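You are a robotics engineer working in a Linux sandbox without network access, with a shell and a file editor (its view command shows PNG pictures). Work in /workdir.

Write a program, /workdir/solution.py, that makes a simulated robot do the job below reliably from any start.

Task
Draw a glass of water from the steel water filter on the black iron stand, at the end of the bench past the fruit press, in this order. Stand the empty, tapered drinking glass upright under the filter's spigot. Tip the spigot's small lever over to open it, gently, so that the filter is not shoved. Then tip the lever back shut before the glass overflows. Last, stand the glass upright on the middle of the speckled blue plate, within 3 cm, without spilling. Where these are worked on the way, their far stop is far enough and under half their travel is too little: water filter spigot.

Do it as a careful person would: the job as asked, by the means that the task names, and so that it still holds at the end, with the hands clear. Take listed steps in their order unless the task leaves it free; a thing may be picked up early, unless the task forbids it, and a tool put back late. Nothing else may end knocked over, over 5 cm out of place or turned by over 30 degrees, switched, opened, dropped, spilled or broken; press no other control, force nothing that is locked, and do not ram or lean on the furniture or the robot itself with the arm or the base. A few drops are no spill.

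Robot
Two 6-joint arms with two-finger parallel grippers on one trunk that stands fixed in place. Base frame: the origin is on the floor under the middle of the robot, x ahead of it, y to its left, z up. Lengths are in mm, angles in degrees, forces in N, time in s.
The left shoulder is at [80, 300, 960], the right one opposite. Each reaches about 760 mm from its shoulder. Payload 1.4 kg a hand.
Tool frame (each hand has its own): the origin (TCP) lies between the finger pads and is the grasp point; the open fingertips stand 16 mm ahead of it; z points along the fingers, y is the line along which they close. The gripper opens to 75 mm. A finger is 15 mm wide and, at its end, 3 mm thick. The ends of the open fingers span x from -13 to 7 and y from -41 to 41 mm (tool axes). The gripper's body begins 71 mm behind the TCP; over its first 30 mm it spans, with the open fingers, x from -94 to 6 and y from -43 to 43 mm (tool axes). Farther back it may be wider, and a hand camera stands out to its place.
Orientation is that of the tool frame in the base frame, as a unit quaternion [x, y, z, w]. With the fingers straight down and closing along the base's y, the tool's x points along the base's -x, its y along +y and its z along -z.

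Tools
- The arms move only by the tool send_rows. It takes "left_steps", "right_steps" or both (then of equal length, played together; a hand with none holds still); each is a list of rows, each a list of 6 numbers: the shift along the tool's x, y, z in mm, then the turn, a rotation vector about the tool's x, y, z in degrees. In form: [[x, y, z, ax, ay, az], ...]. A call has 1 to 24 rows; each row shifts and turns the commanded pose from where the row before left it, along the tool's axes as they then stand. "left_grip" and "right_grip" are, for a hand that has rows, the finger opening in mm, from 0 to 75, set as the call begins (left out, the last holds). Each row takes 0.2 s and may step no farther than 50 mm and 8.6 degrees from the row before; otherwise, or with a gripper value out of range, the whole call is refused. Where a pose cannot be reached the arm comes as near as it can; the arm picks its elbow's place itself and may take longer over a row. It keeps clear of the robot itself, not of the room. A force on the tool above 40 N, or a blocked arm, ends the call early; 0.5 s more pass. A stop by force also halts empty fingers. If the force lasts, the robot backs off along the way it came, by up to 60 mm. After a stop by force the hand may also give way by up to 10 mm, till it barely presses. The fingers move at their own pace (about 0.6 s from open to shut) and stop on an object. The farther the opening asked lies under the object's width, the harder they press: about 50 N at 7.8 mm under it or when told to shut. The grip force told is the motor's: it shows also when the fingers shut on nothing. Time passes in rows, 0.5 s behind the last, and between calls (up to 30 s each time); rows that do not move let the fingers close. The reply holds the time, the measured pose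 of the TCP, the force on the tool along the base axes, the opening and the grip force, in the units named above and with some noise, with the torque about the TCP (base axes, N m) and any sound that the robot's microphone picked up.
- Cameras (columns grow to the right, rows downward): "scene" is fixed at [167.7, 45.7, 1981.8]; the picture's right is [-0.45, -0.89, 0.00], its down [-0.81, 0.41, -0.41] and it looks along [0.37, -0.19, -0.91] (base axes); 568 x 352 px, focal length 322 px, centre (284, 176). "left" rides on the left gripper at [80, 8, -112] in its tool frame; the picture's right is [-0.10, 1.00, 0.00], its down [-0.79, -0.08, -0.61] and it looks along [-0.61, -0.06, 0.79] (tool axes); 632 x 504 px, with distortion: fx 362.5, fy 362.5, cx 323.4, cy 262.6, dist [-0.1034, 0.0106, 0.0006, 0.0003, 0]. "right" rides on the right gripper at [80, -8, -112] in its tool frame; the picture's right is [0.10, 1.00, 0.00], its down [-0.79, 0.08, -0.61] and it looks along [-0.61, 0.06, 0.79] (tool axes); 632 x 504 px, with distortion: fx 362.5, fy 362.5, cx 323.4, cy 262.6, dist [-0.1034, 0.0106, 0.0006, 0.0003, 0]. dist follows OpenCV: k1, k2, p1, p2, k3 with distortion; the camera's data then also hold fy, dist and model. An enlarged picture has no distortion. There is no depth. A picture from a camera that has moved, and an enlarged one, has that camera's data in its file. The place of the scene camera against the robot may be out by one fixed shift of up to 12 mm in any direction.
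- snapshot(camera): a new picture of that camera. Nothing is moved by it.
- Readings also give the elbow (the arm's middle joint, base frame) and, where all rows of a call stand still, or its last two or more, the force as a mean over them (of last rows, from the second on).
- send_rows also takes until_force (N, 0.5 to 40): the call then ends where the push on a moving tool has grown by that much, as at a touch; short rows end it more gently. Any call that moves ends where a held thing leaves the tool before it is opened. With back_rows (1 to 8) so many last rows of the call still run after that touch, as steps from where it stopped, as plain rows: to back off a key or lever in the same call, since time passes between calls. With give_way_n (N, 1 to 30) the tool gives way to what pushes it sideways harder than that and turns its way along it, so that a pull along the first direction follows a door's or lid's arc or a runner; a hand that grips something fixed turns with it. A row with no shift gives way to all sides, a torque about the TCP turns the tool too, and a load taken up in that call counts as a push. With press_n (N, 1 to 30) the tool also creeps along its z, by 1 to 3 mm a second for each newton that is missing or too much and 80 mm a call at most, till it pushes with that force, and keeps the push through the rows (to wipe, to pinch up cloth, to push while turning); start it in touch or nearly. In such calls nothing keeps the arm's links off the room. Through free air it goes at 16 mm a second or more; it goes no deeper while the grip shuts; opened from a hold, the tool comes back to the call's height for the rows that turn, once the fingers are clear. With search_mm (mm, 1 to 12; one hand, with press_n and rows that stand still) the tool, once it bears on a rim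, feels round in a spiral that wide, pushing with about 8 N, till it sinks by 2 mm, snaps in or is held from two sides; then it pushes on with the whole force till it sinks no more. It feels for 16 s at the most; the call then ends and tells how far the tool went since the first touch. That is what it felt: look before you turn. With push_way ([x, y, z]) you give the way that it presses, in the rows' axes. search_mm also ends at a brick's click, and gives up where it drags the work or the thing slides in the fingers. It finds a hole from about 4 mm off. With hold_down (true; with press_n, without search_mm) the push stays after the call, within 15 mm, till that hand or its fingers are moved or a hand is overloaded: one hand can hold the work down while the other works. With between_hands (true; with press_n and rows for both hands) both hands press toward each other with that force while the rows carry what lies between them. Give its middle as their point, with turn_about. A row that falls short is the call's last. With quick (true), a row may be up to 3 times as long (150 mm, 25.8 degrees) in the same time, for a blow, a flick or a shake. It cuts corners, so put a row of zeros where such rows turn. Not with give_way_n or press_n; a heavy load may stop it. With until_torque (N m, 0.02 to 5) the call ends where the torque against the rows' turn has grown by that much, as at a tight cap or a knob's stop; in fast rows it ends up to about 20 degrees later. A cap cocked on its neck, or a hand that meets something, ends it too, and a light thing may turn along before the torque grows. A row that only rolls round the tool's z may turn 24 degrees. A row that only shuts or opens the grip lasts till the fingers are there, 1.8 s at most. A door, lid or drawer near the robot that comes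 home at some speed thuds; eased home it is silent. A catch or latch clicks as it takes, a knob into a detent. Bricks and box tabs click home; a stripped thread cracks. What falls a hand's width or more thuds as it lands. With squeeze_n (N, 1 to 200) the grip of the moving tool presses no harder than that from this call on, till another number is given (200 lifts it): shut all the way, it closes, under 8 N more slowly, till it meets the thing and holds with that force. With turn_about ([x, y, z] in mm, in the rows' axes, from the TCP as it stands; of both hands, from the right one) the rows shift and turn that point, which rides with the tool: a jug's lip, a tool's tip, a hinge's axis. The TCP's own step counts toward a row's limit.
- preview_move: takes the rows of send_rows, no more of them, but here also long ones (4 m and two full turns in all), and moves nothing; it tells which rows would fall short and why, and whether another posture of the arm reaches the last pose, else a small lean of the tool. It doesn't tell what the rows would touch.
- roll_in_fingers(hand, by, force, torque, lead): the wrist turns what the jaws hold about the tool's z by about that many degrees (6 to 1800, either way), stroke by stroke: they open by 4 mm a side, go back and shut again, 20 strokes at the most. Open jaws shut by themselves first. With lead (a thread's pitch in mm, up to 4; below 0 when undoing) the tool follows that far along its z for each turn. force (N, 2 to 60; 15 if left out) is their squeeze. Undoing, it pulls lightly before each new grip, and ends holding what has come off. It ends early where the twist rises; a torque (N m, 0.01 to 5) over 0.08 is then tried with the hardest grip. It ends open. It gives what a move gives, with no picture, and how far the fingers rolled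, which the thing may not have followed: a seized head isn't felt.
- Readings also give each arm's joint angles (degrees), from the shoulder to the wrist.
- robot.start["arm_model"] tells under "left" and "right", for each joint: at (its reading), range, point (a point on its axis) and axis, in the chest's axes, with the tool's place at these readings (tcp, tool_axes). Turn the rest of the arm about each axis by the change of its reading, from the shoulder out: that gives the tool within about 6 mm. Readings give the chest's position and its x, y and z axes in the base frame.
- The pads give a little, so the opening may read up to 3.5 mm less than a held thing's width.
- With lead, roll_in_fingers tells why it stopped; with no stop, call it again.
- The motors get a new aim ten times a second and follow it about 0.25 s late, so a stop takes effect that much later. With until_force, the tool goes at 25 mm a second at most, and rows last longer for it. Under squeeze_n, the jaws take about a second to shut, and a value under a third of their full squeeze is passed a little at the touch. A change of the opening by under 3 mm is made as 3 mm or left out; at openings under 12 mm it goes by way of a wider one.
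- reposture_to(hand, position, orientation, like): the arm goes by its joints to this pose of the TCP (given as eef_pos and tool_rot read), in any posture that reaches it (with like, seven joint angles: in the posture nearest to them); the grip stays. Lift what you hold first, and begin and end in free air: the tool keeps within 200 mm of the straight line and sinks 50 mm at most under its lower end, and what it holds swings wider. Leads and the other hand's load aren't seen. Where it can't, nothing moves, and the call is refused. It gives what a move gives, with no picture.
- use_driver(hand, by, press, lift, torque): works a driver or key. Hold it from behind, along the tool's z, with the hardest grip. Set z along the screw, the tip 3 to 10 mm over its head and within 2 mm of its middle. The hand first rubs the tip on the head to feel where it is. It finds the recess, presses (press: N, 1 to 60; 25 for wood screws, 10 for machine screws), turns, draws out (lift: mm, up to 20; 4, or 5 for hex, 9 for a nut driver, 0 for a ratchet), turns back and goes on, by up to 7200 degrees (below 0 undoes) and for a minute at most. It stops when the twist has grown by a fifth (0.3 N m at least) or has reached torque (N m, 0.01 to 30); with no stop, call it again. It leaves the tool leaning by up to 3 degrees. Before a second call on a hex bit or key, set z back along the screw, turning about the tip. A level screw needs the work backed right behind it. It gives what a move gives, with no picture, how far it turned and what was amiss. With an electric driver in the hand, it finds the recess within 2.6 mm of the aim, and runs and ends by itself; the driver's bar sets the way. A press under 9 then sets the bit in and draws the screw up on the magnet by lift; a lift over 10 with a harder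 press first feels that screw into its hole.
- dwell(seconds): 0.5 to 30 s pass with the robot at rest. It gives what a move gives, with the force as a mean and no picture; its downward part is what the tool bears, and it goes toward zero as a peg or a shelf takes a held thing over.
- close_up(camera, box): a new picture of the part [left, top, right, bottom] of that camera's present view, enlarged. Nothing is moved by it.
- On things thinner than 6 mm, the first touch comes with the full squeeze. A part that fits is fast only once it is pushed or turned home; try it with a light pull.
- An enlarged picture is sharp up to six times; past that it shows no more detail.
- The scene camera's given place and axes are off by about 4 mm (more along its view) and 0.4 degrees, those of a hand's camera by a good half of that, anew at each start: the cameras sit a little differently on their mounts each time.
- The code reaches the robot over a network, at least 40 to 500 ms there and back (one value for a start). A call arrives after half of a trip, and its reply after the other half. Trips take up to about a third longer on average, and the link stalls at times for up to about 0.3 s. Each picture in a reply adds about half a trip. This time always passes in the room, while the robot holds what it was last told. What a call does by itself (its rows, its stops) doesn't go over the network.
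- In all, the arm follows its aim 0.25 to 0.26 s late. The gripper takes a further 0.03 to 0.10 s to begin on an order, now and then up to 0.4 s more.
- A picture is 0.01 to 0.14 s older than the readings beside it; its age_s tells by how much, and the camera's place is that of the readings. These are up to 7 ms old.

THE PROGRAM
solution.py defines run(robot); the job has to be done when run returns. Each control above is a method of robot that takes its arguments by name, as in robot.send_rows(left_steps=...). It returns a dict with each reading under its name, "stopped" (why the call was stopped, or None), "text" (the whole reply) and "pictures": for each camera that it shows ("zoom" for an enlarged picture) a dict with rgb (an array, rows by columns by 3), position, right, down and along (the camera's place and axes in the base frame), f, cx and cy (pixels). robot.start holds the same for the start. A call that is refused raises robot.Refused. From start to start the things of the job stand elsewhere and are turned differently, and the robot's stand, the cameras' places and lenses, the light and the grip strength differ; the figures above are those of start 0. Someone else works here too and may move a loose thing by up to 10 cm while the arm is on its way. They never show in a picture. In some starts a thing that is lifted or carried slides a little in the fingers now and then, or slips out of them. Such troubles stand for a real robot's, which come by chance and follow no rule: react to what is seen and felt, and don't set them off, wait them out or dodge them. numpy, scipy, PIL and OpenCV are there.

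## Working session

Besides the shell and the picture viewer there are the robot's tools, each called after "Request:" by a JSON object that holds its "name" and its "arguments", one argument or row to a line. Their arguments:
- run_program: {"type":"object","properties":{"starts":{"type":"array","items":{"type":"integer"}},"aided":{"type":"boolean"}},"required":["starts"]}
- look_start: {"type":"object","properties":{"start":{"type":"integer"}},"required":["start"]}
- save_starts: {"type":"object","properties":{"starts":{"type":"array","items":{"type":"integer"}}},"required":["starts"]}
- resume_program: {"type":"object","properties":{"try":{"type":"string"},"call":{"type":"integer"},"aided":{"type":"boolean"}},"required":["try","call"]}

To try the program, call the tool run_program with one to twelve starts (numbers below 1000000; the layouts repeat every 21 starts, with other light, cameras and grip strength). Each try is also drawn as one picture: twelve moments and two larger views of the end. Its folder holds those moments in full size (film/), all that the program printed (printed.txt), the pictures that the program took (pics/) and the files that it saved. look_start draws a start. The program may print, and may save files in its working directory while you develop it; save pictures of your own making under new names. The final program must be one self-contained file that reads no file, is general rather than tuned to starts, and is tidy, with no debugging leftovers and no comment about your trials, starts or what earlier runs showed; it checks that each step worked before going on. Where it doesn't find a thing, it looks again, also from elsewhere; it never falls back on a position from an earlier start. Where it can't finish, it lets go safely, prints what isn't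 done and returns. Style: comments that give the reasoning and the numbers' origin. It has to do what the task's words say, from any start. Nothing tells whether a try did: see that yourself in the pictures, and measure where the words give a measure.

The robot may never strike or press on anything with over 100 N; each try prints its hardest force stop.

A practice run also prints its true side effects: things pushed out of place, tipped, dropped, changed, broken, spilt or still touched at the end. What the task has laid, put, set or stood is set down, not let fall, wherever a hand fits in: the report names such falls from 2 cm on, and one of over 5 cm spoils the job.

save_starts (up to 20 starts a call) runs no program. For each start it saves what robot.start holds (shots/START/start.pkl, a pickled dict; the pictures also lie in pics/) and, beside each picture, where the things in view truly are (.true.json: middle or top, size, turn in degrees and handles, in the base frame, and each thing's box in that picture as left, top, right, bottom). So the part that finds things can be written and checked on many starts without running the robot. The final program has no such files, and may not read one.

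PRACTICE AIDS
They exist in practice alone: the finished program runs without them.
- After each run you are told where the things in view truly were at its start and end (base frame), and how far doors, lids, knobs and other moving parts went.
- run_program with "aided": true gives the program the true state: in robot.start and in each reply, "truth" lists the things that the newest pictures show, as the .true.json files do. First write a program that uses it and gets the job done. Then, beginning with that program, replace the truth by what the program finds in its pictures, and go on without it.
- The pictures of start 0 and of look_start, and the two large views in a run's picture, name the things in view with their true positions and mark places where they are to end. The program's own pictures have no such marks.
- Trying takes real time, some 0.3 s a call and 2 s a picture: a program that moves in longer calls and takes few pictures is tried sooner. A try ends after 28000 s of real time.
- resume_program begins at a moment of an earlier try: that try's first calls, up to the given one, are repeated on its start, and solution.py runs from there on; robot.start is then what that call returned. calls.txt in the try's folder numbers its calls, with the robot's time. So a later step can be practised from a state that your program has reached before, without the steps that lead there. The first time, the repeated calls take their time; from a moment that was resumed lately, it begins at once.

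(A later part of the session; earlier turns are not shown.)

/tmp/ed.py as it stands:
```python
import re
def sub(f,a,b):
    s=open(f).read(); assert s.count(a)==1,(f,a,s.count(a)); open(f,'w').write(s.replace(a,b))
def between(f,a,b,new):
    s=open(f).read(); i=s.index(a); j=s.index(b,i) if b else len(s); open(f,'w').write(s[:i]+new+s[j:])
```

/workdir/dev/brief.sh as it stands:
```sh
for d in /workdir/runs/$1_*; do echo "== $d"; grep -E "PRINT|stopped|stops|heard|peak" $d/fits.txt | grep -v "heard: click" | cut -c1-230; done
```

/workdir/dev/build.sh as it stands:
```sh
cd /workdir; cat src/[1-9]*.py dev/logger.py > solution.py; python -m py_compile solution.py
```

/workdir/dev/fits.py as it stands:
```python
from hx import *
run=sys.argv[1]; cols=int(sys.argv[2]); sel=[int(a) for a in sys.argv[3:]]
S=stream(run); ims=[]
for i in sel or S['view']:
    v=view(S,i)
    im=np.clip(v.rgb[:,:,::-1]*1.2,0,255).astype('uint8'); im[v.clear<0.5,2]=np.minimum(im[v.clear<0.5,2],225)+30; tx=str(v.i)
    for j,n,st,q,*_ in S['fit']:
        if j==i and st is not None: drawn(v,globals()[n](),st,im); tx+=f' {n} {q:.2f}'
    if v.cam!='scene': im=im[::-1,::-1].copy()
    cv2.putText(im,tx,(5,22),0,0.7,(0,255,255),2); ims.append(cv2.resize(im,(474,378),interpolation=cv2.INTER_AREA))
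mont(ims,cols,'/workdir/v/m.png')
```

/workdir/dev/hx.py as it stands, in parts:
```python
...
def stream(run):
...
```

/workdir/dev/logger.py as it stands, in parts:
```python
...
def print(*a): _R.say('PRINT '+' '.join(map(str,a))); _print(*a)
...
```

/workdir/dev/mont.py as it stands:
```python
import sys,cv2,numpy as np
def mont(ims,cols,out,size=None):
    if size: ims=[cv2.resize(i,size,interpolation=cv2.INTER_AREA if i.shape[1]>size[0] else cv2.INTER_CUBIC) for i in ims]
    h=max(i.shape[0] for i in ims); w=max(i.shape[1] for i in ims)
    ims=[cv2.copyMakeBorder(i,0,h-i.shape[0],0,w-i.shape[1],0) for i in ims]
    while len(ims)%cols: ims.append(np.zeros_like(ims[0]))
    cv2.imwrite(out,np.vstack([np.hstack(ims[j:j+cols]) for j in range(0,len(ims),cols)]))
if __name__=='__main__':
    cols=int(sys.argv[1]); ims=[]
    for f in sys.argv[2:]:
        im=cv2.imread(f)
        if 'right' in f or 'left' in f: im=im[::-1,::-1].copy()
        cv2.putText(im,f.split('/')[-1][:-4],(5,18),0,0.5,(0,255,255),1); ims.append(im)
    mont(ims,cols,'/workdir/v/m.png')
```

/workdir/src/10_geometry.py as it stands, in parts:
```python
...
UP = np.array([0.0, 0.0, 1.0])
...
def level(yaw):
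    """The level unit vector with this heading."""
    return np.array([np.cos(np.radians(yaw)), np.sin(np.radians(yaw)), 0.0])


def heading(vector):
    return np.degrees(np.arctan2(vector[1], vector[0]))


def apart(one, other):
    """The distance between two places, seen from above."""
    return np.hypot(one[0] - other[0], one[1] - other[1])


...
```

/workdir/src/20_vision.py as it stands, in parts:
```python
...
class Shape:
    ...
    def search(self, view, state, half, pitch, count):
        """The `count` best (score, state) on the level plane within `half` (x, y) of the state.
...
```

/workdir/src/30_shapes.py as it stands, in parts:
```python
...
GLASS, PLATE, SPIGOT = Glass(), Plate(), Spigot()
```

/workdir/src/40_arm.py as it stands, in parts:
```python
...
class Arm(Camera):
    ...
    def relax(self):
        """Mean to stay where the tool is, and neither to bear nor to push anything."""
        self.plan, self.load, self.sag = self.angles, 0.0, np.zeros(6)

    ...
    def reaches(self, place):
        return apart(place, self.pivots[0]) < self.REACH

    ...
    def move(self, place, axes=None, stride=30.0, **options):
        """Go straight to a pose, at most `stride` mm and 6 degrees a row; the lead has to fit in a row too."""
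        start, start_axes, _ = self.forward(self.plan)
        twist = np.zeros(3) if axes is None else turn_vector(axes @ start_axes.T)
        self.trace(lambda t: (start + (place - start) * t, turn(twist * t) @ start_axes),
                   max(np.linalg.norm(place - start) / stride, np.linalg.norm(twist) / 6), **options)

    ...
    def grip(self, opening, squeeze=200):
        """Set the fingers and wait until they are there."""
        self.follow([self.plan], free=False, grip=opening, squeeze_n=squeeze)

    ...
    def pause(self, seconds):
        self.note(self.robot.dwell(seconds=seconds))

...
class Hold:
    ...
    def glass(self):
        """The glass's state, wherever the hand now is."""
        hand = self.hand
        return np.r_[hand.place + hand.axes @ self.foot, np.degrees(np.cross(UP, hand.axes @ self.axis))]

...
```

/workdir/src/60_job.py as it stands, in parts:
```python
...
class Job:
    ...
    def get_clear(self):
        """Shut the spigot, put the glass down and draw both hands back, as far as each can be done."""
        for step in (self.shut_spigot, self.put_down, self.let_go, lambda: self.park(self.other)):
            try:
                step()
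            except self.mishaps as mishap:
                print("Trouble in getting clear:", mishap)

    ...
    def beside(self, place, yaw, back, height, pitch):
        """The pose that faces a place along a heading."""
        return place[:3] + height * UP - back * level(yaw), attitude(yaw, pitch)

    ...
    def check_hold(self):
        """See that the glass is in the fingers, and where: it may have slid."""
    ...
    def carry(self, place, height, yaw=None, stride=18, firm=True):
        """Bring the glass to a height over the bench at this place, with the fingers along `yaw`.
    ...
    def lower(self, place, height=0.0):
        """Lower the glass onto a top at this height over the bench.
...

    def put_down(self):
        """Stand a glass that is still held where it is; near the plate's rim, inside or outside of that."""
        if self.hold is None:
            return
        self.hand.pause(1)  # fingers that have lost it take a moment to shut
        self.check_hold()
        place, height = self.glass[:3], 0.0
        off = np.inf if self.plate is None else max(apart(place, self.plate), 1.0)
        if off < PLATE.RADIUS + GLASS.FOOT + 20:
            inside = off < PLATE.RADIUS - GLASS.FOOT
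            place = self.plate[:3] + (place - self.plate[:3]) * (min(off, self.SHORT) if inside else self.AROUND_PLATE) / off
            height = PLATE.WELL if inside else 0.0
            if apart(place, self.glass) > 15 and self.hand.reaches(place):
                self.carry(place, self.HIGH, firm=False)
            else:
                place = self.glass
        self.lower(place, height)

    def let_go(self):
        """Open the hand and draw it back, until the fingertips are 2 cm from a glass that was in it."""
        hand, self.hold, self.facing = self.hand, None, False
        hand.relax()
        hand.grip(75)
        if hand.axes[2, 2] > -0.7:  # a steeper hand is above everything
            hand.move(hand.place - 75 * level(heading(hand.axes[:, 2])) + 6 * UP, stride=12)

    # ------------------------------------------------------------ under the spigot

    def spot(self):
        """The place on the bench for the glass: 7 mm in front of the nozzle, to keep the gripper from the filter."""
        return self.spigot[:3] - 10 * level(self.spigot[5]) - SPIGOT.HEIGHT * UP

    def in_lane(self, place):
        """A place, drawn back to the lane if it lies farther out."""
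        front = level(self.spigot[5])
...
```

Request:
{"name": "run_program", "arguments": {
  "starts": [3,14,15,16,18,19],
  "aided": true
}}

```text
start 3: the program ran to its end; ended at 163 s after 126 calls; force stops 0; side effects: none; picture: runs/025_start3/film.png
truly, at the start (base frame, mm): drinking glass middle [449.0, -472.0, 968.0], turned -60.0 degrees; spot under the filter spigot top [685.0, -500.0, 910.0], turned -90.0 degrees; dinner plate middle [513.0, -56.0, 921.0], turned -169.0 degrees; mug middle [471.0, 337.0, 954.0], turned 180.0 degrees; coffee bean jar middle [500.0, 147.0, 960.0], turned 90.0 degrees; dent corn jar middle [500.0, 477.0, 960.0], turned 90.0 degrees; mug middle [610.0, 266.0, 954.0], turned 90.0 degrees; baseboard heater thermostat dial middle [30.0, -647.0, 1215.0], turned to 0.0 degrees (shut 0.0, open 240.0); hanging scale pan middle [-200.0, -443.0, 1014.0], slid to 0.0 (shut 0.0, open 50.0); fourth bench cabinet top drawer middle [644.0, 460.0, 755.0], slid to 0.0 (shut 0.0, open 410.0)
truly, at the end (base frame, mm): drinking glass middle [509.0, -55.0, 973.0], turned -8.0 degrees; spot under the filter spigot top [685.0, -500.0, 910.0], turned -90.0 degrees; dinner plate middle [513.0, -56.0, 921.0], turned -169.0 degrees; mug middle [471.0, 337.0, 954.0], turned 180.0 degrees; coffee bean jar middle [500.0, 147.0, 960.0], turned 90.0 degrees; dent corn jar middle [500.0, 477.0, 960.0], turned 90.0 degrees; mug middle [610.0, 266.0, 954.0], turned 90.0 degrees; coffee mill crank middle [675.0, 100.0, 1073.0], turned to 0.0 degrees (shut 0.0, open 360.0)
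truly, parts that move: baseboard heater thermostat dial turns from 0 (shut) to 240 (open) degrees: 0 at the start, 0 to 0 on the way, 0 at the end; hanging scale pan slides from 0 (shut) to 50 (open) mm: 0 at the start, 0 to 0 on the way, 0 at the end; fourth bench cabinet top drawer slides from 0 (shut) to 410 (open) mm: 0 at the start, 0 to 0 on the way, 0 at the end; water filter spigot turns from 0 (shut) to 50 (open) degrees: -0 at the start, -0 to -0 on the way, 0 at the end; fruit press lever turns from 0 (shut) to 75 (open) degrees: 0 at the start, 0 to 0 on the way, 0 at the end; fifth bench cabinet drawer slides from 0 (shut) to 410 (open) mm: 0 at the start, 0 to 0 on the way, 0 at the end; coffee mill crank turns from 0 (shut) to 360 (open) degrees: 0 at the start, 0 to 0 on the way, 0 at the end; grain mill crank turns from 0 (shut) to 360 (open) degrees: 0 at the start, 0 to 0 on the way, 0 at the end
The glass holds about 223 ml.
The glass stands 4 mm from the plate's middle.

start 14: the program ran to its end; ended at 207 s after 129 calls; force stops 0; side effects: none; picture: runs/025_start14/film.png
truly, at the start (base frame, mm): drinking glass middle [542.0, -98.0, 968.0], turned 73.0 degrees; spot under the filter spigot top [685.0, -450.0, 910.0], turned -90.0 degrees; dinner plate middle [560.0, 92.0, 921.0], turned -6.0 degrees; coffee bean jar middle [500.0, 346.0, 960.0], turned 90.0 degrees; mug middle [471.0, 536.0, 954.0], turned 180.0 degrees; mug middle [610.0, 465.0, 954.0], turned 90.0 degrees; fifth bench cabinet drawer middle [644.0, -230.0, 755.0], slid to 0.0 (shut 0.0, open 410.0); fourth bench cabinet top drawer middle [644.0, 510.0, 755.0], slid to 0.0 (shut 0.0, open 410.0); dent corn jar middle [500.0, 676.0, 960.0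], turned 90.0 degrees; coffee mill crank middle [675.0, 150.0, 1073.0], turned to 0.0 degrees (shut 0.0, open 360.0)
truly, at the end (base frame, mm): drinking glass middle [556.0, 89.0, 973.0], turned 90.0 degrees; spot under the filter spigot top [685.0, -450.0, 910.0], turned -90.0 degrees; dinner plate middle [560.0, 92.0, 921.0], turned -6.0 degrees; coffee bean jar middle [500.0, 346.0, 960.0], turned 90.0 degrees; mug middle [471.0, 536.0, 954.0], turned 180.0 degrees; mug middle [610.0, 465.0, 954.0], turned 90.0 degrees; coffee mill crank middle [675.0, 150.0, 1073.0], turned to 0.0 degrees (shut 0.0, open 360.0); grain mill crank middle [687.0, 480.0, 1091.0], turned to 0.0 degrees (shut 0.0, open 360.0); dent corn jar middle [500.0, 676.0, 960.0], turned 90.0 degrees
truly, parts that move: fifth bench cabinet drawer slides from 0 (shut) to 410 (open) mm: 0 at the start, 0 to 0 on the way, 0 at the end; fourth bench cabinet top drawer slides from 0 (shut) to 410 (open) mm: 0 at the start, 0 to 0 on the way, 0 at the end; coffee mill crank turns from 0 (shut) to 360 (open) degrees: 0 at the start, 0 to 0 on the way, 0 at the end; water filter spigot turns from 0 (shut) to 50 (open) degrees: -0 at the start, -0 to -0 on the way, 0 at the end; fruit press lever turns from 0 (shut) to 75 (open) degrees: 0 at the start, 0 to 0 on the way, 0 at the end; grain mill crank turns from 0 (shut) to 360 (open) degrees: 0 at the start, 0 to 0 on the way, 0 at the end
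The glass holds about 216 ml.
The glass stands 3 mm from the plate's middle.

start 15: the program ran to its end; ended at 161 s after 125 calls; force stops 0; side effects: none; picture: runs/025_start15/film.png
truly, at the start (base frame, mm): drinking glass middle [488.0, -257.0, 968.0], turned -38.0 degrees; spot under the filter spigot top [685.0, -450.0, 910.0], turned -90.0 degrees; dinner plate middle [499.0, 5.0, 921.0], turned 178.0 degrees; mug middle [471.0, 380.0, 954.0], turned 180.0 degrees; coffee bean jar middle [500.0, 190.0, 960.0], turned 90.0 degrees; dent corn jar middle [500.0, 520.0, 960.0], turned 90.0 degrees; mug middle [610.0, 309.0, 954.0], turned 90.0 degrees; fifth bench cabinet drawer middle [644.0, -230.0, 755.0], slid to 0.0 (shut 0.0, open 410.0); fourth bench cabinet top drawer middle [644.0, 510.0, 755.0], slid to 0.0 (shut 0.0, open 410.0); coffee mill crank middle [675.0, 150.0, 1073.0], turned to 0.0 degrees (shut 0.0, open 360.0)
truly, at the end (base frame, mm): drinking glass middle [499.0, 7.0, 973.0], turned 0.0 degrees; spot under the filter spigot top [685.0, -450.0, 910.0], turned -90.0 degrees; dinner plate middle [499.0, 5.0, 921.0], turned 178.0 degrees; mug middle [471.0, 380.0, 954.0], turned 180.0 degrees; coffee bean jar middle [500.0, 190.0, 960.0], turned 90.0 degrees; dent corn jar middle [500.0, 520.0, 960.0], turned 90.0 degrees; mug middle [610.0, 309.0, 954.0], turned 90.0 degrees; coffee mill crank middle [675.0, 150.0, 1073.0], turned to 0.0 degrees (shut 0.0, open 360.0); grain mill crank middle [687.0, 480.0, 1091.0], turned to 0.0 degrees (shut 0.0, open 360.0); baseboard heater thermostat dial middle [30.0, -597.0, 1215.0], turned to 0.0 degrees (shut 0.0, open 240.0)
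truly, parts that move: fifth bench cabinet drawer slides from 0 (shut) to 410 (open) mm: 0 at the start, 0 to 0 on the way, 0 at the end; fourth bench cabinet top drawer slides from 0 (shut) to 410 (open) mm: 0 at the start, 0 to 0 on the way, 0 at the end; coffee mill crank turns from 0 (shut) to 360 (open) degrees: 0 at the start, 0 to 0 on the way, 0 at the end; water filter spigot turns from 0 (shut) to 50 (open) degrees: -0 at the start, -0 to -0 on the way, 0 at the end; baseboard heater thermostat dial turns from 0 (shut) to 240 (open) degrees: 0 at the start, 0 to 0 on the way, 0 at the end; fruit press lever turns from 0 (shut) to 75 (open) degrees: 0 at the start, 0 to 0 on the way, 0 at the end; grain mill crank turns from 0 (shut) to 360 (open) degrees: 0 at the start, 0 to 0 on the way, 0 at the end
The glass holds about 219 ml.
The glass stands 2 mm from the plate's middle.

start 16: the program ran to its end; ended at 196 s after 128 calls; force stops 0; side effects: none; picture: runs/025_start16/film.png
truly, at the start (base frame, mm): drinking glass middle [613.0, -290.0, 968.0], turned 112.0 degrees; spot under the filter spigot top [685.0, -450.0, 910.0], turned -90.0 degrees; dinner plate middle [541.0, 7.0, 921.0], turned -22.0 degrees; coffee bean jar middle [500.0, 310.0, 960.0], turned 90.0 degrees; mug middle [471.0, 500.0, 954.0], turned 180.0 degrees; mug middle [610.0, 429.0, 954.0], turned 90.0 degrees; fifth bench cabinet drawer middle [644.0, -230.0, 755.0], slid to 0.0 (shut 0.0, open 410.0); fourth bench cabinet top drawer middle [644.0, 510.0, 755.0], slid to 0.0 (shut 0.0, open 410.0); coffee mill crank middle [675.0, 150.0, 1073.0], turned to 0.0 degrees (shut 0.0, open 360.0)
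truly, at the end (base frame, mm): drinking glass middle [537.0, 5.0, 973.0], turned 141.0 degrees; spot under the filter spigot top [685.0, -450.0, 910.0], turned -90.0 degrees; dinner plate middle [541.0, 7.0, 921.0], turned -22.0 degrees; coffee bean jar middle [500.0, 310.0, 960.0], turned 90.0 degrees; mug middle [471.0, 500.0, 954.0], turned 180.0 degrees; mug middle [610.0, 429.0, 954.0], turned 90.0 degrees; coffee mill crank middle [675.0, 150.0, 1073.0], turned to 0.0 degrees (shut 0.0, open 360.0); baseboard heater thermostat dial middle [30.0, -597.0, 1215.0], turned to 0.0 degrees (shut 0.0, open 240.0)
truly, parts that move: fifth bench cabinet drawer slides from 0 (shut) to 410 (open) mm: 0 at the start, 0 to 0 on the way, 0 at the end; fourth bench cabinet top drawer slides from 0 (shut) to 410 (open) mm: 0 at the start, 0 to 0 on the way, 0 at the end; coffee mill crank turns from 0 (shut) to 360 (open) degrees: 0 at the start, 0 to 0 on the way, 0 at the end; water filter spigot turns from 0 (shut) to 50 (open) degrees: -0 at the start, -0 to -0 on the way, 0 at the end; baseboard heater thermostat dial turns from 0 (shut) to 240 (open) degrees: 0 at the start, 0 to 0 on the way, 0 at the end; fruit press lever turns from 0 (shut) to 75 (open) degrees: 0 at the start, 0 to 0 on the way, 0 at the end; grain mill crank turns from 0 (shut) to 360 (open) degrees: 0 at the start, 0 to 0 on the way, 0 at the end
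The glass holds about 229 ml.
The glass stands 4 mm from the plate's middle.

start 18: the program ran to its end; ended at 163 s after 125 calls; force stops 0; side effects: none; picture: runs/025_start18/film.png
truly, at the start (base frame, mm): drinking glass middle [473.0, -395.0, 968.0], turned 4.0 degrees; spot under the filter spigot top [685.0, -450.0, 910.0], turned -90.0 degrees; dinner plate middle [597.0, 34.0, 921.0], turned 82.0 degrees; coffee bean jar middle [500.0, 285.0, 960.0], turned 90.0 degrees; mug middle [471.0, 475.0, 954.0], turned 180.0 degrees; mug middle [610.0, 404.0, 954.0], turned 90.0 degrees; fifth bench cabinet drawer middle [644.0, -230.0, 755.0], slid to 0.0 (shut 0.0, open 410.0); fourth bench cabinet top drawer middle [644.0, 510.0, 755.0], slid to 0.0 (shut 0.0, open 410.0); coffee mill crank middle [675.0, 150.0, 1073.0], turned to 0.0 degrees (shut 0.0, open 360.0)
truly, at the end (base frame, mm): drinking glass middle [594.0, 31.0, 973.0], turned 50.0 degrees; spot under the filter spigot top [685.0, -450.0, 910.0], turned -90.0 degrees; dinner plate middle [597.0, 34.0, 921.0], turned 82.0 degrees; coffee bean jar middle [500.0, 285.0, 960.0], turned 90.0 degrees; mug middle [471.0, 475.0, 954.0], turned 180.0 degrees; mug middle [610.0, 404.0, 954.0], turned 90.0 degrees; coffee mill crank middle [675.0, 150.0, 1073.0], turned to 0.0 degrees (shut 0.0, open 360.0); baseboard heater thermostat dial middle [30.0, -597.0, 1215.0], turned to 0.0 degrees (shut 0.0, open 240.0)
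truly, parts that move: fifth bench cabinet drawer slides from 0 (shut) to 410 (open) mm: 0 at the start, 0 to 0 on the way, 0 at the end; fourth bench cabinet top drawer slides from 0 (shut) to 410 (open) mm: 0 at the start, 0 to 0 on the way, 0 at the end; coffee mill crank turns from 0 (shut) to 360 (open) degrees: 0 at the start, 0 to 0 on the way, 0 at the end; water filter spigot turns from 0 (shut) to 50 (open) degrees: -0 at the start, -0 to -0 on the way, 0 at the end; baseboard heater thermostat dial turns from 0 (shut) to 240 (open) degrees: 0 at the start, 0 to 0 on the way, 0 at the end; fruit press lever turns from 0 (shut) to 75 (open) degrees: 0 at the start, 0 to 0 on the way, 0 at the end; grain mill crank turns from 0 (shut) to 360 (open) degrees: 0 at the start, 0 to 0 on the way, 0 at the end
The glass holds about 223 ml.
The glass stands 4 mm from the plate's middle.

start 19: the program ran to its end; ended at 243 s after 176 calls; force stops 0; side effects: none; picture: runs/025_start19/film.png
truly, at the start (base frame, mm): drinking glass middle [541.0, -426.0, 968.0], turned -157.0 degrees; spot under the filter spigot top [685.0, -450.0, 910.0], turned -90.0 degrees; dinner plate middle [499.0, -32.0, 921.0], turned -2.0 degrees; mug middle [471.0, 348.0, 954.0], turned 180.0 degrees; coffee bean jar middle [500.0, 158.0, 960.0], turned 90.0 degrees; dent corn jar middle [500.0, 488.0, 960.0], turned 90.0 degrees; mug middle [610.0, 277.0, 954.0], turned 90.0 degrees; fifth bench cabinet drawer middle [644.0, -230.0, 755.0], slid to 0.0 (shut 0.0, open 410.0); fourth bench cabinet top drawer middle [644.0, 510.0, 755.0], slid to 0.0 (shut 0.0, open 410.0); coffee mill crank middle [675.0, 150.0, 1073.0], turned to 0.0 degrees (shut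 0.0, open 360.0)
truly, at the end (base frame, mm): drinking glass middle [495.0, -36.0, 973.0], turned -150.0 degrees; spot under the filter spigot top [685.0, -450.0, 910.0], turned -90.0 degrees; dinner plate middle [499.0, -32.0, 921.0], turned -2.0 degrees; mug middle [471.0, 348.0, 954.0], turned 180.0 degrees; coffee bean jar middle [500.0, 158.0, 960.0], turned 90.0 degrees; dent corn jar middle [500.0, 488.0, 960.0], turned 90.0 degrees; mug middle [610.0, 277.0, 954.0], turned 90.0 degrees; coffee mill crank middle [675.0, 150.0, 1073.0], turned to 0.0 degrees (shut 0.0, open 360.0); grain mill crank middle [687.0, 480.0, 1091.0], turned to 0.0 degrees (shut 0.0, open 360.0); baseboard heater thermostat dial middle [30.0, -597.0, 1215.0], turned to 0.0 degrees (shut 0.0, open 240.0)
truly, parts that move: fifth bench cabinet drawer slides from 0 (shut) to 410 (open) mm: 0 at the start, 0 to 0 on the way, 0 at the end; fourth bench cabinet top drawer slides from 0 (shut) to 410 (open) mm: 0 at the start, 0 to 0 on the way, 0 at the end; coffee mill crank turns from 0 (shut) to 360 (open) degrees: 0 at the start, 0 to 0 on the way, 0 at the end; water filter spigot turns from 0 (shut) to 50 (open) degrees: -0 at the start, -0 to -0 on the way, 0 at the end; baseboard heater thermostat dial turns from 0 (shut) to 240 (open) degrees: 0 at the start, 0 to 0 on the way, 0 at the end; fruit press lever turns from 0 (shut) to 75 (open) degrees: 0 at the start, 0 to 0 on the way, 0 at the end; grain mill crank turns from 0 (shut) to 360 (open) degrees: 0 at the start, 0 to 0 on the way, 0 at the end
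The glass holds about 210 ml.
Trouble: the glass has slid in the fingers
Trouble: the glass has slid in the fingers
The glass stands 3 mm from the plate's middle.
```

View /workdir/runs/025_start19/film.png

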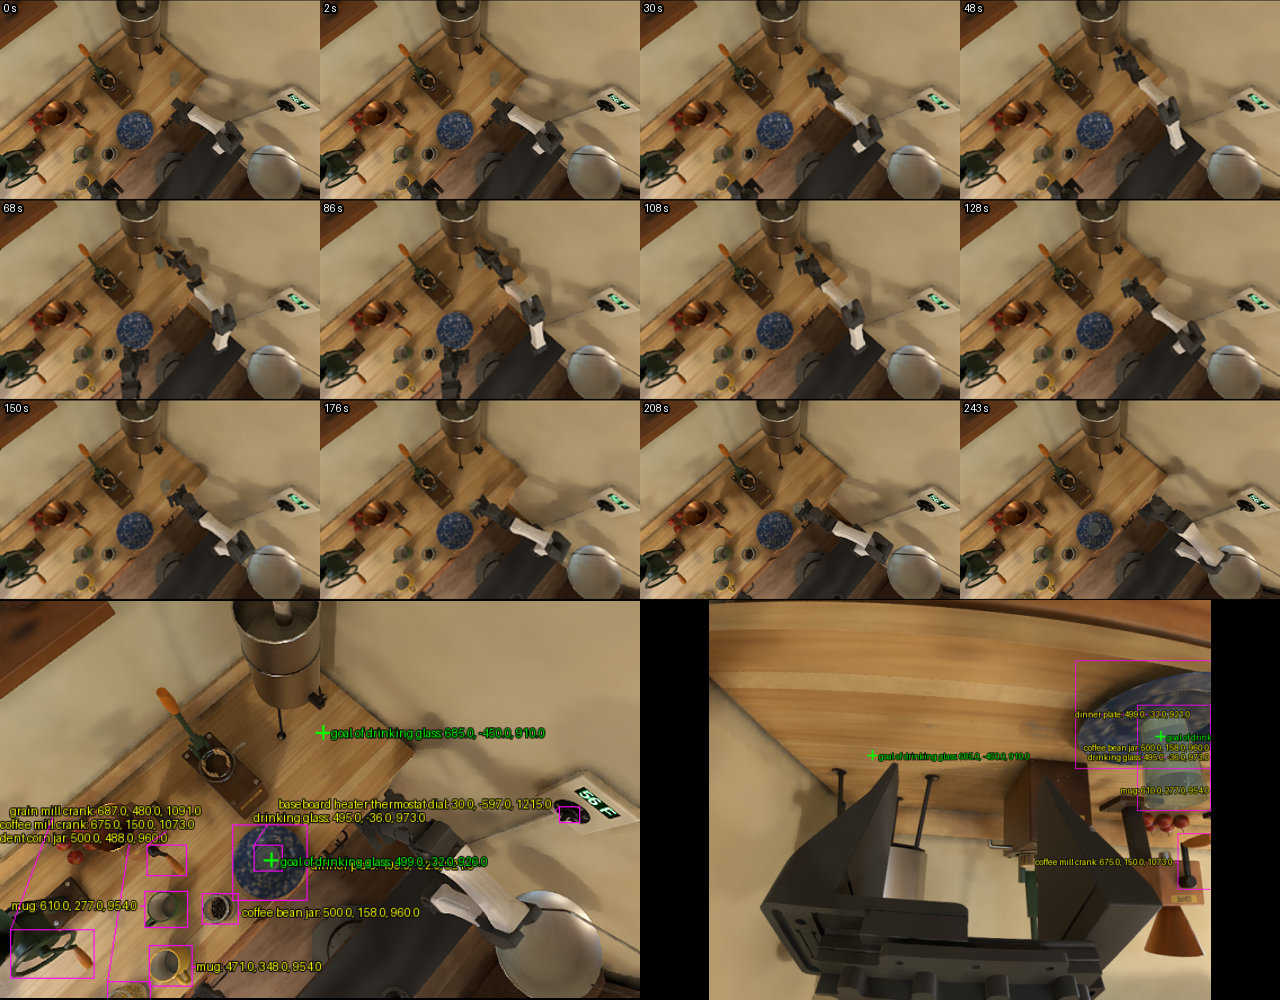

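```bash
cd /workdir; sh dev/brief.sh 025; grep -E "held d|PRINT|lower|let_go" runs/025_start19/fits.txt | cut -c1-170 | tail -50
```

```text
== /workdir/runs/025_start14
PRINT The glass holds about 216 ml.
PRINT The glass stands 3 mm from the plate's middle.
peak 138 MB cpu 31 s
== /workdir/runs/025_start15
PRINT The glass holds about 219 ml.
PRINT The glass stands 2 mm from the plate's middle.
peak 136 MB cpu 28 s
== /workdir/runs/025_start16
PRINT The glass holds about 229 ml.
PRINT The glass stands 4 mm from the plate's middle.
peak 132 MB cpu 29 s
== /workdir/runs/025_start18
PRINT The glass holds about 223 ml.
PRINT The glass stands 4 mm from the plate's middle.
peak 135 MB cpu 28 s
== /workdir/runs/025_start19
PRINT The glass holds about 210 ml.
PRINT Trouble: the glass has slid in the fingers
PRINT Trouble: the glass has slid in the fingers
PRINT The glass stands 3 mm from the plate's middle.
peak 141 MB cpu 39 s
== /workdir/runs/025_start3
PRINT The glass holds about 223 ml.
PRINT The glass stands 4 mm from the plate's middle.
peak 139 MB cpu 27 s
  [20] held d [0 0 0 0 0] q 0.91 err [ 4  4 -3]
  [23] held d [0 0 0 0 0] q 0.91 err [ 3  5 -1]
  [26] held d [0 0 0 0 0] q 0.88 err [ 4  4 -2]
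  [28] held d [0 0 0 0 0] q 0.87 err [ 4  5 -2]
  [30] held d [0 0 0 0 0] q 0.89 err [ 3  5 -2]
  [32] held d [0 0 0 0 0] q 0.98 err [ 3  6 -1]
  [34] held d [0 0 0 0 0] q 0.96 err [3 5 0]
[35] 44.6 stand_under_spigot>set_down>lower r [ 694 -453  975] w 64.5 g 695 -455 910 0 
[36] 46.3 set_down>lower>bear r [ 693 -453  974] w 64.5 g 695 -455 910 0 
[37] 47.7 set_down>let_go>grip r [ 694 -453  974] w 75.0 g 696 -455 910 0 
[38] 50.4 stand_under_spigot>set_down>let_go r [ 621 -435  975] w 75.0 g 696 -455 910 0 
PRINT The glass holds about 210 ml.
  [84] held d [0 0 0 0 0] q 0.86 err [ 0  1 -6]
  [87] held d [0 0 0 0 0] q 0.85 err [ 0  2 -2]
  [89] held d [0 0 0 0 0] q 0.84 err [ 0  5 -2]
  [91] held d [-5  3  0  2  3] q 0.76 err [ 1  6 -3]
  [93] held d [-5  0  3  0  1] q 0.83 err [ 1  3 -4]
PRINT Trouble: the glass has slid in the fingers
  [95] held d [0 0 0 0 0] q 0.80 err [ 1  3 -4]
[96] 134.4 get_clear>put_down>lower r [ 547 -352  976] w 64.2 g 541 -351 912 2 
[97] 136.2 put_down>lower>bear r [ 547 -352  973] w 64.2 g 541 -351 910 2 
[98] 137.6 get_clear>let_go>grip r [ 547 -353  972] w 75.0 g 541 -351 910 1 
[99] 140.3 get_clear>let_go r [ 474 -346  978] w 75.0 g 546 -349 910 0 
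  [114] held d [-3 -2  1 -1  1] q 0.83 err [-1  0 -5]
  [117] held d [0 0 0 0 0] q 0.79 err [ 0  0 -3]
  [119] held d [0 0 0 0 0] q 0.84 err [ 1  2 -3]
  [123] held d [0 0 0 0 0] q 0.83 err [ 1  2 -3]
  [129] held d [ -7   1 -37   2   2] q 0.79 err [ 5  5 -2]
PRINT Trouble: the glass has slid in the fingers
  [131] held d [0 0 0 0 0] q 0.79 err [ 5  5 -2]
[132] 181.9 get_clear>put_down>lower r [ 508 -203 1014] w 67.9 g 498 -208 909 2 
[133] 183.6 put_down>lower>bear r [ 508 -203 1012] w 67.9 g 498 -208 909 3 
[134] 185.0 get_clear>let_go>grip r [ 509 -205 1012] w 75.0 g 498 -211 910 0 
[135] 187.7 get_clear>let_go r [ 436 -221 1018] w 75.0 g 479 -218 910 0 
  [151] held d [0 0 0 0 0] q 0.82 err [ 2  1 -5]
  [156] held d [0 0 0 0 0] q 0.82 err [ 3  1 -2]
  [158] held d [0 0 0 0 0] q 0.64 err [ 4  2 -3]
  [160] held d [0 0 0 0 0] q 0.71 err [ 3  1 -2]
  [162] held d [0 0 0 0 0] q 0.70 err [ 3  1 -1]
  [165] held d [0 0 0 0 0] q 0.65 err [ 4 -1 -2]
  [168] held d [0 0 0 0 0] q 0.75 err [ 4  0 -1]
[169] 230.8 carry_onto_plate>set_down>lower r [497 -38 981] w 64.6 g 495 -36 915 1 
[170] 232.5 set_down>lower>bear r [496 -37 979] w 64.6 g 495 -36 915 1 
[171] 233.4 set_down>let_go>grip r [497 -38 978] w 74.6 g 495 -36 915 0 
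[172] 236.3 carry_onto_plate>set_down>let_go r [435 -77 983] w 74.6 g 495 -36 915 0 
PRINT The glass stands 3 mm from the plate's middle.
```

```bash
cd /workdir; cat > /tmp/lg.py <<'EOF'
import glob,re,sys
import numpy as np
for f in sorted(glob.glob('runs/02[0-9]_*/fits.txt')+glob.glob('runs/0[3-9][0-9]_*/fits.txt')):
    L=[l for l in open(f) if l.startswith('[')]
    out=[]
    for i,l in enumerate(L):
        if 'let_go>grip' in l and i+1<len(L):
            g=lambda s:(lambda m: np.array(m.groups(),float) if m else None)(re.search(r' g (-?\d+) (-?\d+) (-?\d+) (\d+)',s))
            w=re.search(r' w ([\d.]+)',L[i-1]).group(1)
            j=i+1
            while j+1<len(L) and 'let_go' in L[j+1]: j+=1
            a,b,c=g(L[i-1]),g(l),g(L[j])
            if a is None or b is None or c is None: continue
            out.append(f"{l.split()[0]} w{w} t{a[3]:.0f} open {np.hypot(*(b-a)[:2]):.0f} back {np.hypot(*(c-b)[:2]):.0f}")
    print(f[5:-9],' | '.join(out))
EOF
python3 /tmp/lg.py; cd dev; python3 fits.py 025_start19 3 123 129 131 2>&1 | tail -3
```

```text
020_start17 [38] w66.7 t1 open 1 back 0 | [115] w67.3 t1 open 0 back 0
020_start2 [35] w65.9 t2 open 1 back 0 | [111] w65.2 t5 open 3 back 0
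021_start0 [42] w65.1 t2 open 1 back 0 | [129] w64.7 t3 open 2 back 0 | [131] w74.5 t0 open 0 back 0
021_start2 [34] w67.8 t1 open 1 back 0 | [36] w75.0 t0 open 0 back 0 | [64] w66.7 t0 open 0 back 0 | [66] w75.0 t0 open 0 back 0 | [103] w64.0 t1 open 1 back 0 | [185] w64.8 t3 open 2 back 0 | [187] w74.7 t0 open 0 back 0 | [218] w64.4 t0 open 0 back 0
021_start4 [46] w64.5 t0 open 1 back 0 | [105] w67.3 t4 open 4 back 4 | [107] w75.0 t0 open 0 back 0 | [160] w62.6 t6 open 8 back 0
022_start10 [43] w66.6 t0 open 1 back 0 | [130] w66.2 t4 open 1 back 0
022_start11 [38] w63.6 t1 open 1 back 0 | [119] w64.6 t2 open 1 back 0
022_start4 [46] w64.2 t0 open 0 back 0 | [106] w68.2 t1 open 1 back 0 | [157] w64.5 t2 open 1 back 0
022_start8 [40] w64.7 t0 open 1 back 0 | [122] w64.4 t2 open 1 back 0
023_start10 [43] w65.8 t1 open 0 back 0 | [111] w65.0 t0 open 1 back 0 | [148] w65.0 t1 open 0 back 0
023_start12 [45] w66.6 t1 open 1 back 0 | [130] w66.6 t3 open 4 back 0
023_start4 [36] w66.7 t2 open 2 back 0 | [74] w63.9 t0 open 0 back 0 | [140] w64.5 t0 open 0 back 0 | [179] w65.7 t2 open 1 back 0
023_start9 [47] w67.3 t1 open 1 back 0 | [113] w67.1 t2 open 1 back 0 | [152] w66.1 t2 open 1 back 0
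024_start43 [33] w67.0 t0 open 1 back 0 | [70] w63.6 t1 open 1 back 0 | [149] w64.8 t2 open 1 back 0
024_start45 [42] w64.4 t1 open 1 back 0 | [122] w64.4 t1 open 0 back 0 | [125] w75.1 t0 open 0 back 0 | [159] w64.4 t0 open 0 back 0 | [162] w74.5 t0 open 0 back 0 | [195] w64.4 t0 open 0 back 0 | [198] w75.1 t0 open 0 back 0 | [231] w64.4 t1 open 1 back 0 | [234] w75.1 t0 open 0 back 0 | [269] w64.4 t0 open 0 back 0 | [272] w75.1 t0 open 0 back 0 | [304] w64.4 t1 open 1 back 0 | [307] w75.1 t0 open 0 back 0 | [340] w64.4 t1 open 1 back 0 | [343] w74.5 t0 open 0 back 0
024_start47 [36] w64.7 t1 open 1 back 0 | [117] w64.5 t4 open 2 back 0
024_start48 [44] w65.1 t1 open 0 back 0 | [123] w64.9 t1 open 0 back 0
024_start49 [40] w67.2 t0 open 0 back 0 | [114] w67.2 t0 open 1 back 0
024_start55 [40] w64.4 t0 open 0 back 0 | [118] w64.8 t2 open 1 back 0
025_start14 [47] w67.3 t1 open 1 back 0 | [124] w67.3 t1 open 1 back 0
025_start15 [40] w64.5 t0 open 1 back 0 | [120] w64.8 t1 open 0 back 0
025_start16 [41] w64.0 t1 open 0 back 0 | [123] w64.7 t2 open 1 back 0
025_start18 [39] w67.5 t0 open 0 back 0 | [120] w67.5 t2 open 1 back 0
025_start19 [37] w64.5 t0 open 1 back 0 | [98] w64.2 t2 open 0 back 5 | [134] w67.9 t3 open 3 back 20 | [171] w64.6 t1 open 0 back 0
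025_start3 [38] w64.4 t0 open 0 back 0 | [121] w64.7 t2 open 2 back 0
```

```bash
cd /workdir; sed -n '/^\[89\]/,/^\[104\]/p;/^\[123\]/,/^\[140\]/p' runs/025_start19/fits.txt | cut -c1-200; cat dev/hx.py dev/fits.py; python3 - <<'EOF'
import sys; sys.path.insert(0,'dev')
import os; os.chdir('dev')
from hx import *
S=stream('025_start19')
for l in S['lead']:
    if l['i'] in (95,96,97,98,99,131,132,133,134,135): print(l['i'],np.round(l['place'],1),'head',round(heading(l['axes'][:,2]),1),'pitch',round(np.degrees(np.arcsin(-l['axes'][2,2])),1),'roll',round(np.degrees(np.arcsin(l['axes'][2,1])),1),np.round(l['angles'],1),'sag',np.round(l['sag'],2),'drag',np.round(l['drag'],2))
EOF
```

```text
import glob,pickle,json,sys
exec(''.join(open(f).read() for f in sorted(glob.glob('/workdir/src/[1-6]*.py'))))
from mont import mont
np.set_printoptions(precision=1,suppress=True,linewidth=200)
def load(i): return pickle.load(open(f'/workdir/shots/{i}/start.pkl','rb'))
def truth(i): return {t['name']:t for t in json.load(open(f'/workdir/shots/{i}/pics/000_scene.true.json'))['things']}
class Fake:
    def __init__(s,start): s.start=start
def true(l,name):
    t=[t for t in l.get('truth',[]) if t['name']==name]
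    return t[0] if t else None
def stream(run):
    out={'call':{},'view':{},'fit':[],'lead':[]}
    with open(f'/workdir/runs/{run}/stream.pkl','rb') as f:
        while True:
            try: a=pickle.load(f)
            except Exception: break
            if a[0]=='start': out['start']=a[1]
            elif a[0]=='call': out['call'][a[1]]=a[2]
            elif a[0]=='view': out['view'][a[1]]=a[2:]
            elif a[0]=='fit': out['fit'].append(a[1:])
            else: out['lead'].append(a[1])
    return out
def view(S,i,clear=None):
    n,d=S['view'][i]; v=View.__new__(View); v.__dict__.update(d); v.rgb=cv2.imdecode(d['rgb'],1).astype('float32'); h,w=v.rgb.shape[:2]
    v.clear=np.unpackbits(d['clear'] if clear is None else clear)[:h*w].reshape(h,w).astype('float32'); v.cues={}; v.i=i; v.cam=n; return v
def drawn(v,g,st,im=None,col=(0,255,0),n=100):
    im=v.rgb[:,:,::-1].astype('uint8').copy() if im is None else im
    w,n=g.outline(v,st,n)
    for u,d in zip(v.project(w@g.points(st)),n):
        cv2.line(im,tuple(np.round(u).astype(int).tolist()),tuple(np.round(u+5*d).astype(int).tolist()),col,1)
    return im
from hx import *
run=sys.argv[1]; cols=int(sys.argv[2]); sel=[int(a) for a in sys.argv[3:]]
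S=stream(run); ims=[]
for i in sel or S['view']:
    v=view(S,i)
    im=np.clip(v.rgb[:,:,::-1]*1.2,0,255).astype('uint8'); im[v.clear<0.5,2]=np.minimum(im[v.clear<0.5,2],225)+30; tx=str(v.i)
    for j,n,st,q,*_ in S['fit']:
        if j==i and st is not None: drawn(v,globals()[n](),st,im); tx+=f' {n} {q:.2f}'
    if v.cam!='scene': im=im[::-1,::-1].copy()
    cv2.putText(im,tx,(5,22),0,0.7,(0,255,255),2); ims.append(cv2.resize(im,(474,378),interpolation=cv2.INTER_AREA))
mont(ims,cols,'/workdir/v/m.png')
96 [ 545.1 -349.2  971.7] head -6.1 pitch 22.4 roll -0.8 [ -5.6   8.5 123.  -19.1  90.5  -0.7] sag [-0.  -0.5  0.1 -0.4 -0.1 -0. ] drag [-0.2  0.5  0.5 -0.3 -0.2  0.2]
97 [ 544.4 -349.1  968.4] head -6.0 pitch 22.7 roll -0.3 [ -5.7   8.7 123.3 -19.4  90.3  -0.2] sag [-0.  -0.5  0.1 -0.4 -0.1 -0. ] drag [-0.2  0.5  0.5 -0.3 -0.2  0.2]
98 [ 544.8 -349.6  968. ] head -6.0 pitch 22.7 roll -0.3 [ -5.7   8.9 123.3 -19.5  90.3  -0.3] sag [0. 0. 0. 0. 0. 0.] drag [-0.2  0.5  0.5 -0.3 -0.2  0.2]
99 [ 471.4 -342.7  973.6] head -6.0 pitch 22.5 roll -0.2 [ -5.9  -7.8 138.8 -18.5  90.1  -0.1] sag [ 0.2 -0.3  0.   0.4  0.2 -0.1] drag [-0.2 -0.5  0.5  0.3 -0.2  0.2]
132 [ 505.6 -202.8 1010.3] head 11.5 pitch 21.9 roll -0.3 [ 12.7  -1.8 124.8 -11.1  91.1   0.1] sag [ 0.3  0.3  0.7  1.5 -0.7  0.5] drag [ 0.2  0.5  0.5 -0.3  0.2 -0.2]
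133 [ 505.7 -202.6 1009. ] head 11.3 pitch 21.9 roll -0.5 [ 12.8  -1.7 125.  -11.3  91.4   0. ] sag [ 0.3  0.3  0.7  1.5 -0.7  0.5] drag [ 0.2  0.5  0.5 -0.3  0.2 -0.2]
134 [ 506.7 -204.6 1009.3] head 10.7 pitch 21.6 roll -0.7 [ 12.8  -1.7 125.2 -11.9  91.9  -0. ] sag [0. 0. 0. 0. 0. 0.] drag [ 0.2  0.5  0.5 -0.3  0.2 -0.2]
135 [ 434.3 -220.7 1015.2] head 10.7 pitch 21.7 roll -1.0 [ 12.8 -19.5 138.   -6.7  92.   -0.3] sag [ 0.1 -0.1 -0.1  0.5 -0.4  0.3] drag [ 0.2 -0.5  0.5  0.3  0.2  0. ]
```

View /workdir/v/m.png

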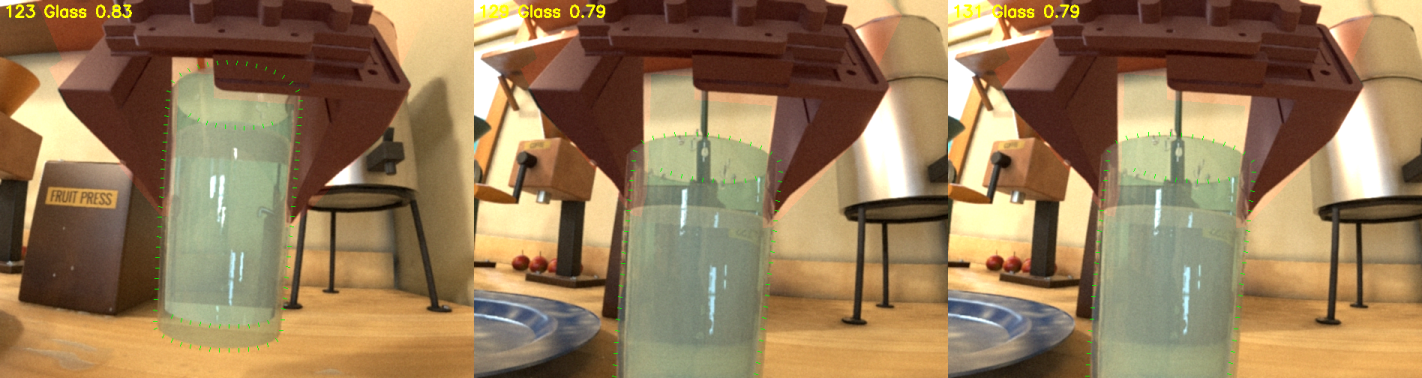

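```bash
cd /workdir; cat > /tmp/e2.py <<'EOF'
import sys; sys.path.insert(0,'/tmp')
from ed import *
J='src/60_job.py'
between(J,'    def put_down(self):','    # ------------------------------------------------------------ under the spigot','''    def avoid_rim(self):
        """Bring a held glass that is near the plate's rim well inside or outside of it."""
        if self.hold is None:
            return
        self.hand.pause(1)  # fingers that have lost it take a moment to shut
        self.check_hold()
        off = np.inf if self.plate is None else max(apart(self.glass, self.plate), 1.0)
        if off < PLATE.RADIUS + GLASS.FOOT + 20:
            wanted = min(off, self.SHORT) if off < PLATE.RADIUS - GLASS.FOOT else self.AROUND_PLATE
            place = self.plate[:3] + (self.glass - self.plate)[:3] * wanted / off
            if apart(place, self.glass) > 15 and self.hand.reaches(place):
                self.carry(place, self.HIGH, firm=False)

    def put_down(self):
        """Stand a glass that is still held on what lies under it."""
        if self.hold is not None:
            self.glass = self.hold.glass()
            on_plate = self.plate is not None and apart(self.glass, self.plate) < PLATE.RADIUS
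            self.lower(self.glass, PLATE.WELL if on_plate else 0.0)

    def let_go(self):
        """Open the hand and draw it back, until the fingertips are 2 cm from a glass that was in it."""
        hand, slid = self.hand, self.hold is not None and self.hold.slid()
        self.hold, self.facing = None, False
        hand.relax()
        hand.grip(75)
        yaw = heading(hand.axes[:, 2])
        if slid:  # up by the rim, the open fingers have only 2 mm of room and would drag the glass along
            foot = np.r_[self.glass[:2], max(self.glass[2], self.bench[2])]
            hand.move(*self.beside(foot, yaw, 4, self.GRASP, self.PITCH), stride=8)
        if hand.axes[2, 2] > -0.7:  # a steeper hand is above everything
            hand.move(hand.place - 75 * level(yaw) + 6 * UP, stride=12)

''')
sub(J,"(self.shut_spigot, self.put_down, self.let_go, lambda","(self.shut_spigot, self.avoid_rim, self.put_down, self.let_go, lambda")
EOF
python3 /tmp/e2.py; sh dev/build.sh; cat > /tmp/pv.py <<'EOF'
import os,sys,glob; os.chdir('/workdir/dev'); sys.path.insert(0,'.')
from hx import *
for d in sorted(glob.glob('/workdir/runs/02[2-9]_*')):
    run=os.path.basename(d); S=stream(run); out={}
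    for i,c in [(0,S['start'])]+list(S['call'].items()):
        for t in c.get('truth',[]):
            p=t.get('pivot') if t['name']=='water filter spigot' else t.get('centre')
            if p is not None and t['name']!='drinking glass': out.setdefault(t['name']+('' if t['name']!='mug' else str(round(p[0]/100))),[]).append(p)
    print(run,{k:round(float(np.linalg.norm(np.array(v)-v[0],axis=1).max()),1) for k,v in out.items() if np.linalg.norm(np.array(v)-v[0],axis=1).max()>0.3 or 'spigot' in k})
EOF
python3 /tmp/pv.py
```

```text
022_start10 {'water filter spigot': 1.0, 'crab apple': 120.0}
022_start11 {'water filter spigot': 1.4, 'water filter': 1.0, 'top tank of the filter': 1.0}
022_start4 {'water filter spigot': 0.0, 'crab apple': 120.0}
022_start8 {'water filter spigot': 1.0}
023_start10 {'water filter spigot': 1.0, 'crab apple': 120.0}
023_start12 {'water filter spigot': 1.0, 'water filter': 1.0, 'top tank of the filter': 1.0, 'crab apple': 60.0}
023_start4 {'water filter spigot': 0.0, 'crab apple': 120.0}
023_start9 {'water filter spigot': 0.0, 'crab apple': 120.0}
024_start43 {'water filter spigot': 1.0, 'water filter': 1.0, 'top tank of the filter': 1.0}
024_start45 {'water filter spigot': 0.0, 'venison cube': 29.0}
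024_start47 {'water filter spigot': 1.0, 'water filter': 1.0, 'top tank of the filter': 1.0}
024_start48 {'water filter spigot': 1.0}
024_start49 {'water filter spigot': 0.0}
024_start55 {'water filter spigot': 0.0}
025_start14 {'water filter spigot': 0.0, 'crab apple': 60.0}
025_start15 {'water filter spigot': 0.0}
025_start16 {'water filter spigot': 0.0}
025_start18 {'water filter spigot': 0.0, 'crab apple': 60.0}
025_start19 {'water filter spigot': 0.0}
025_start3 {'water filter spigot': 1.0}
```

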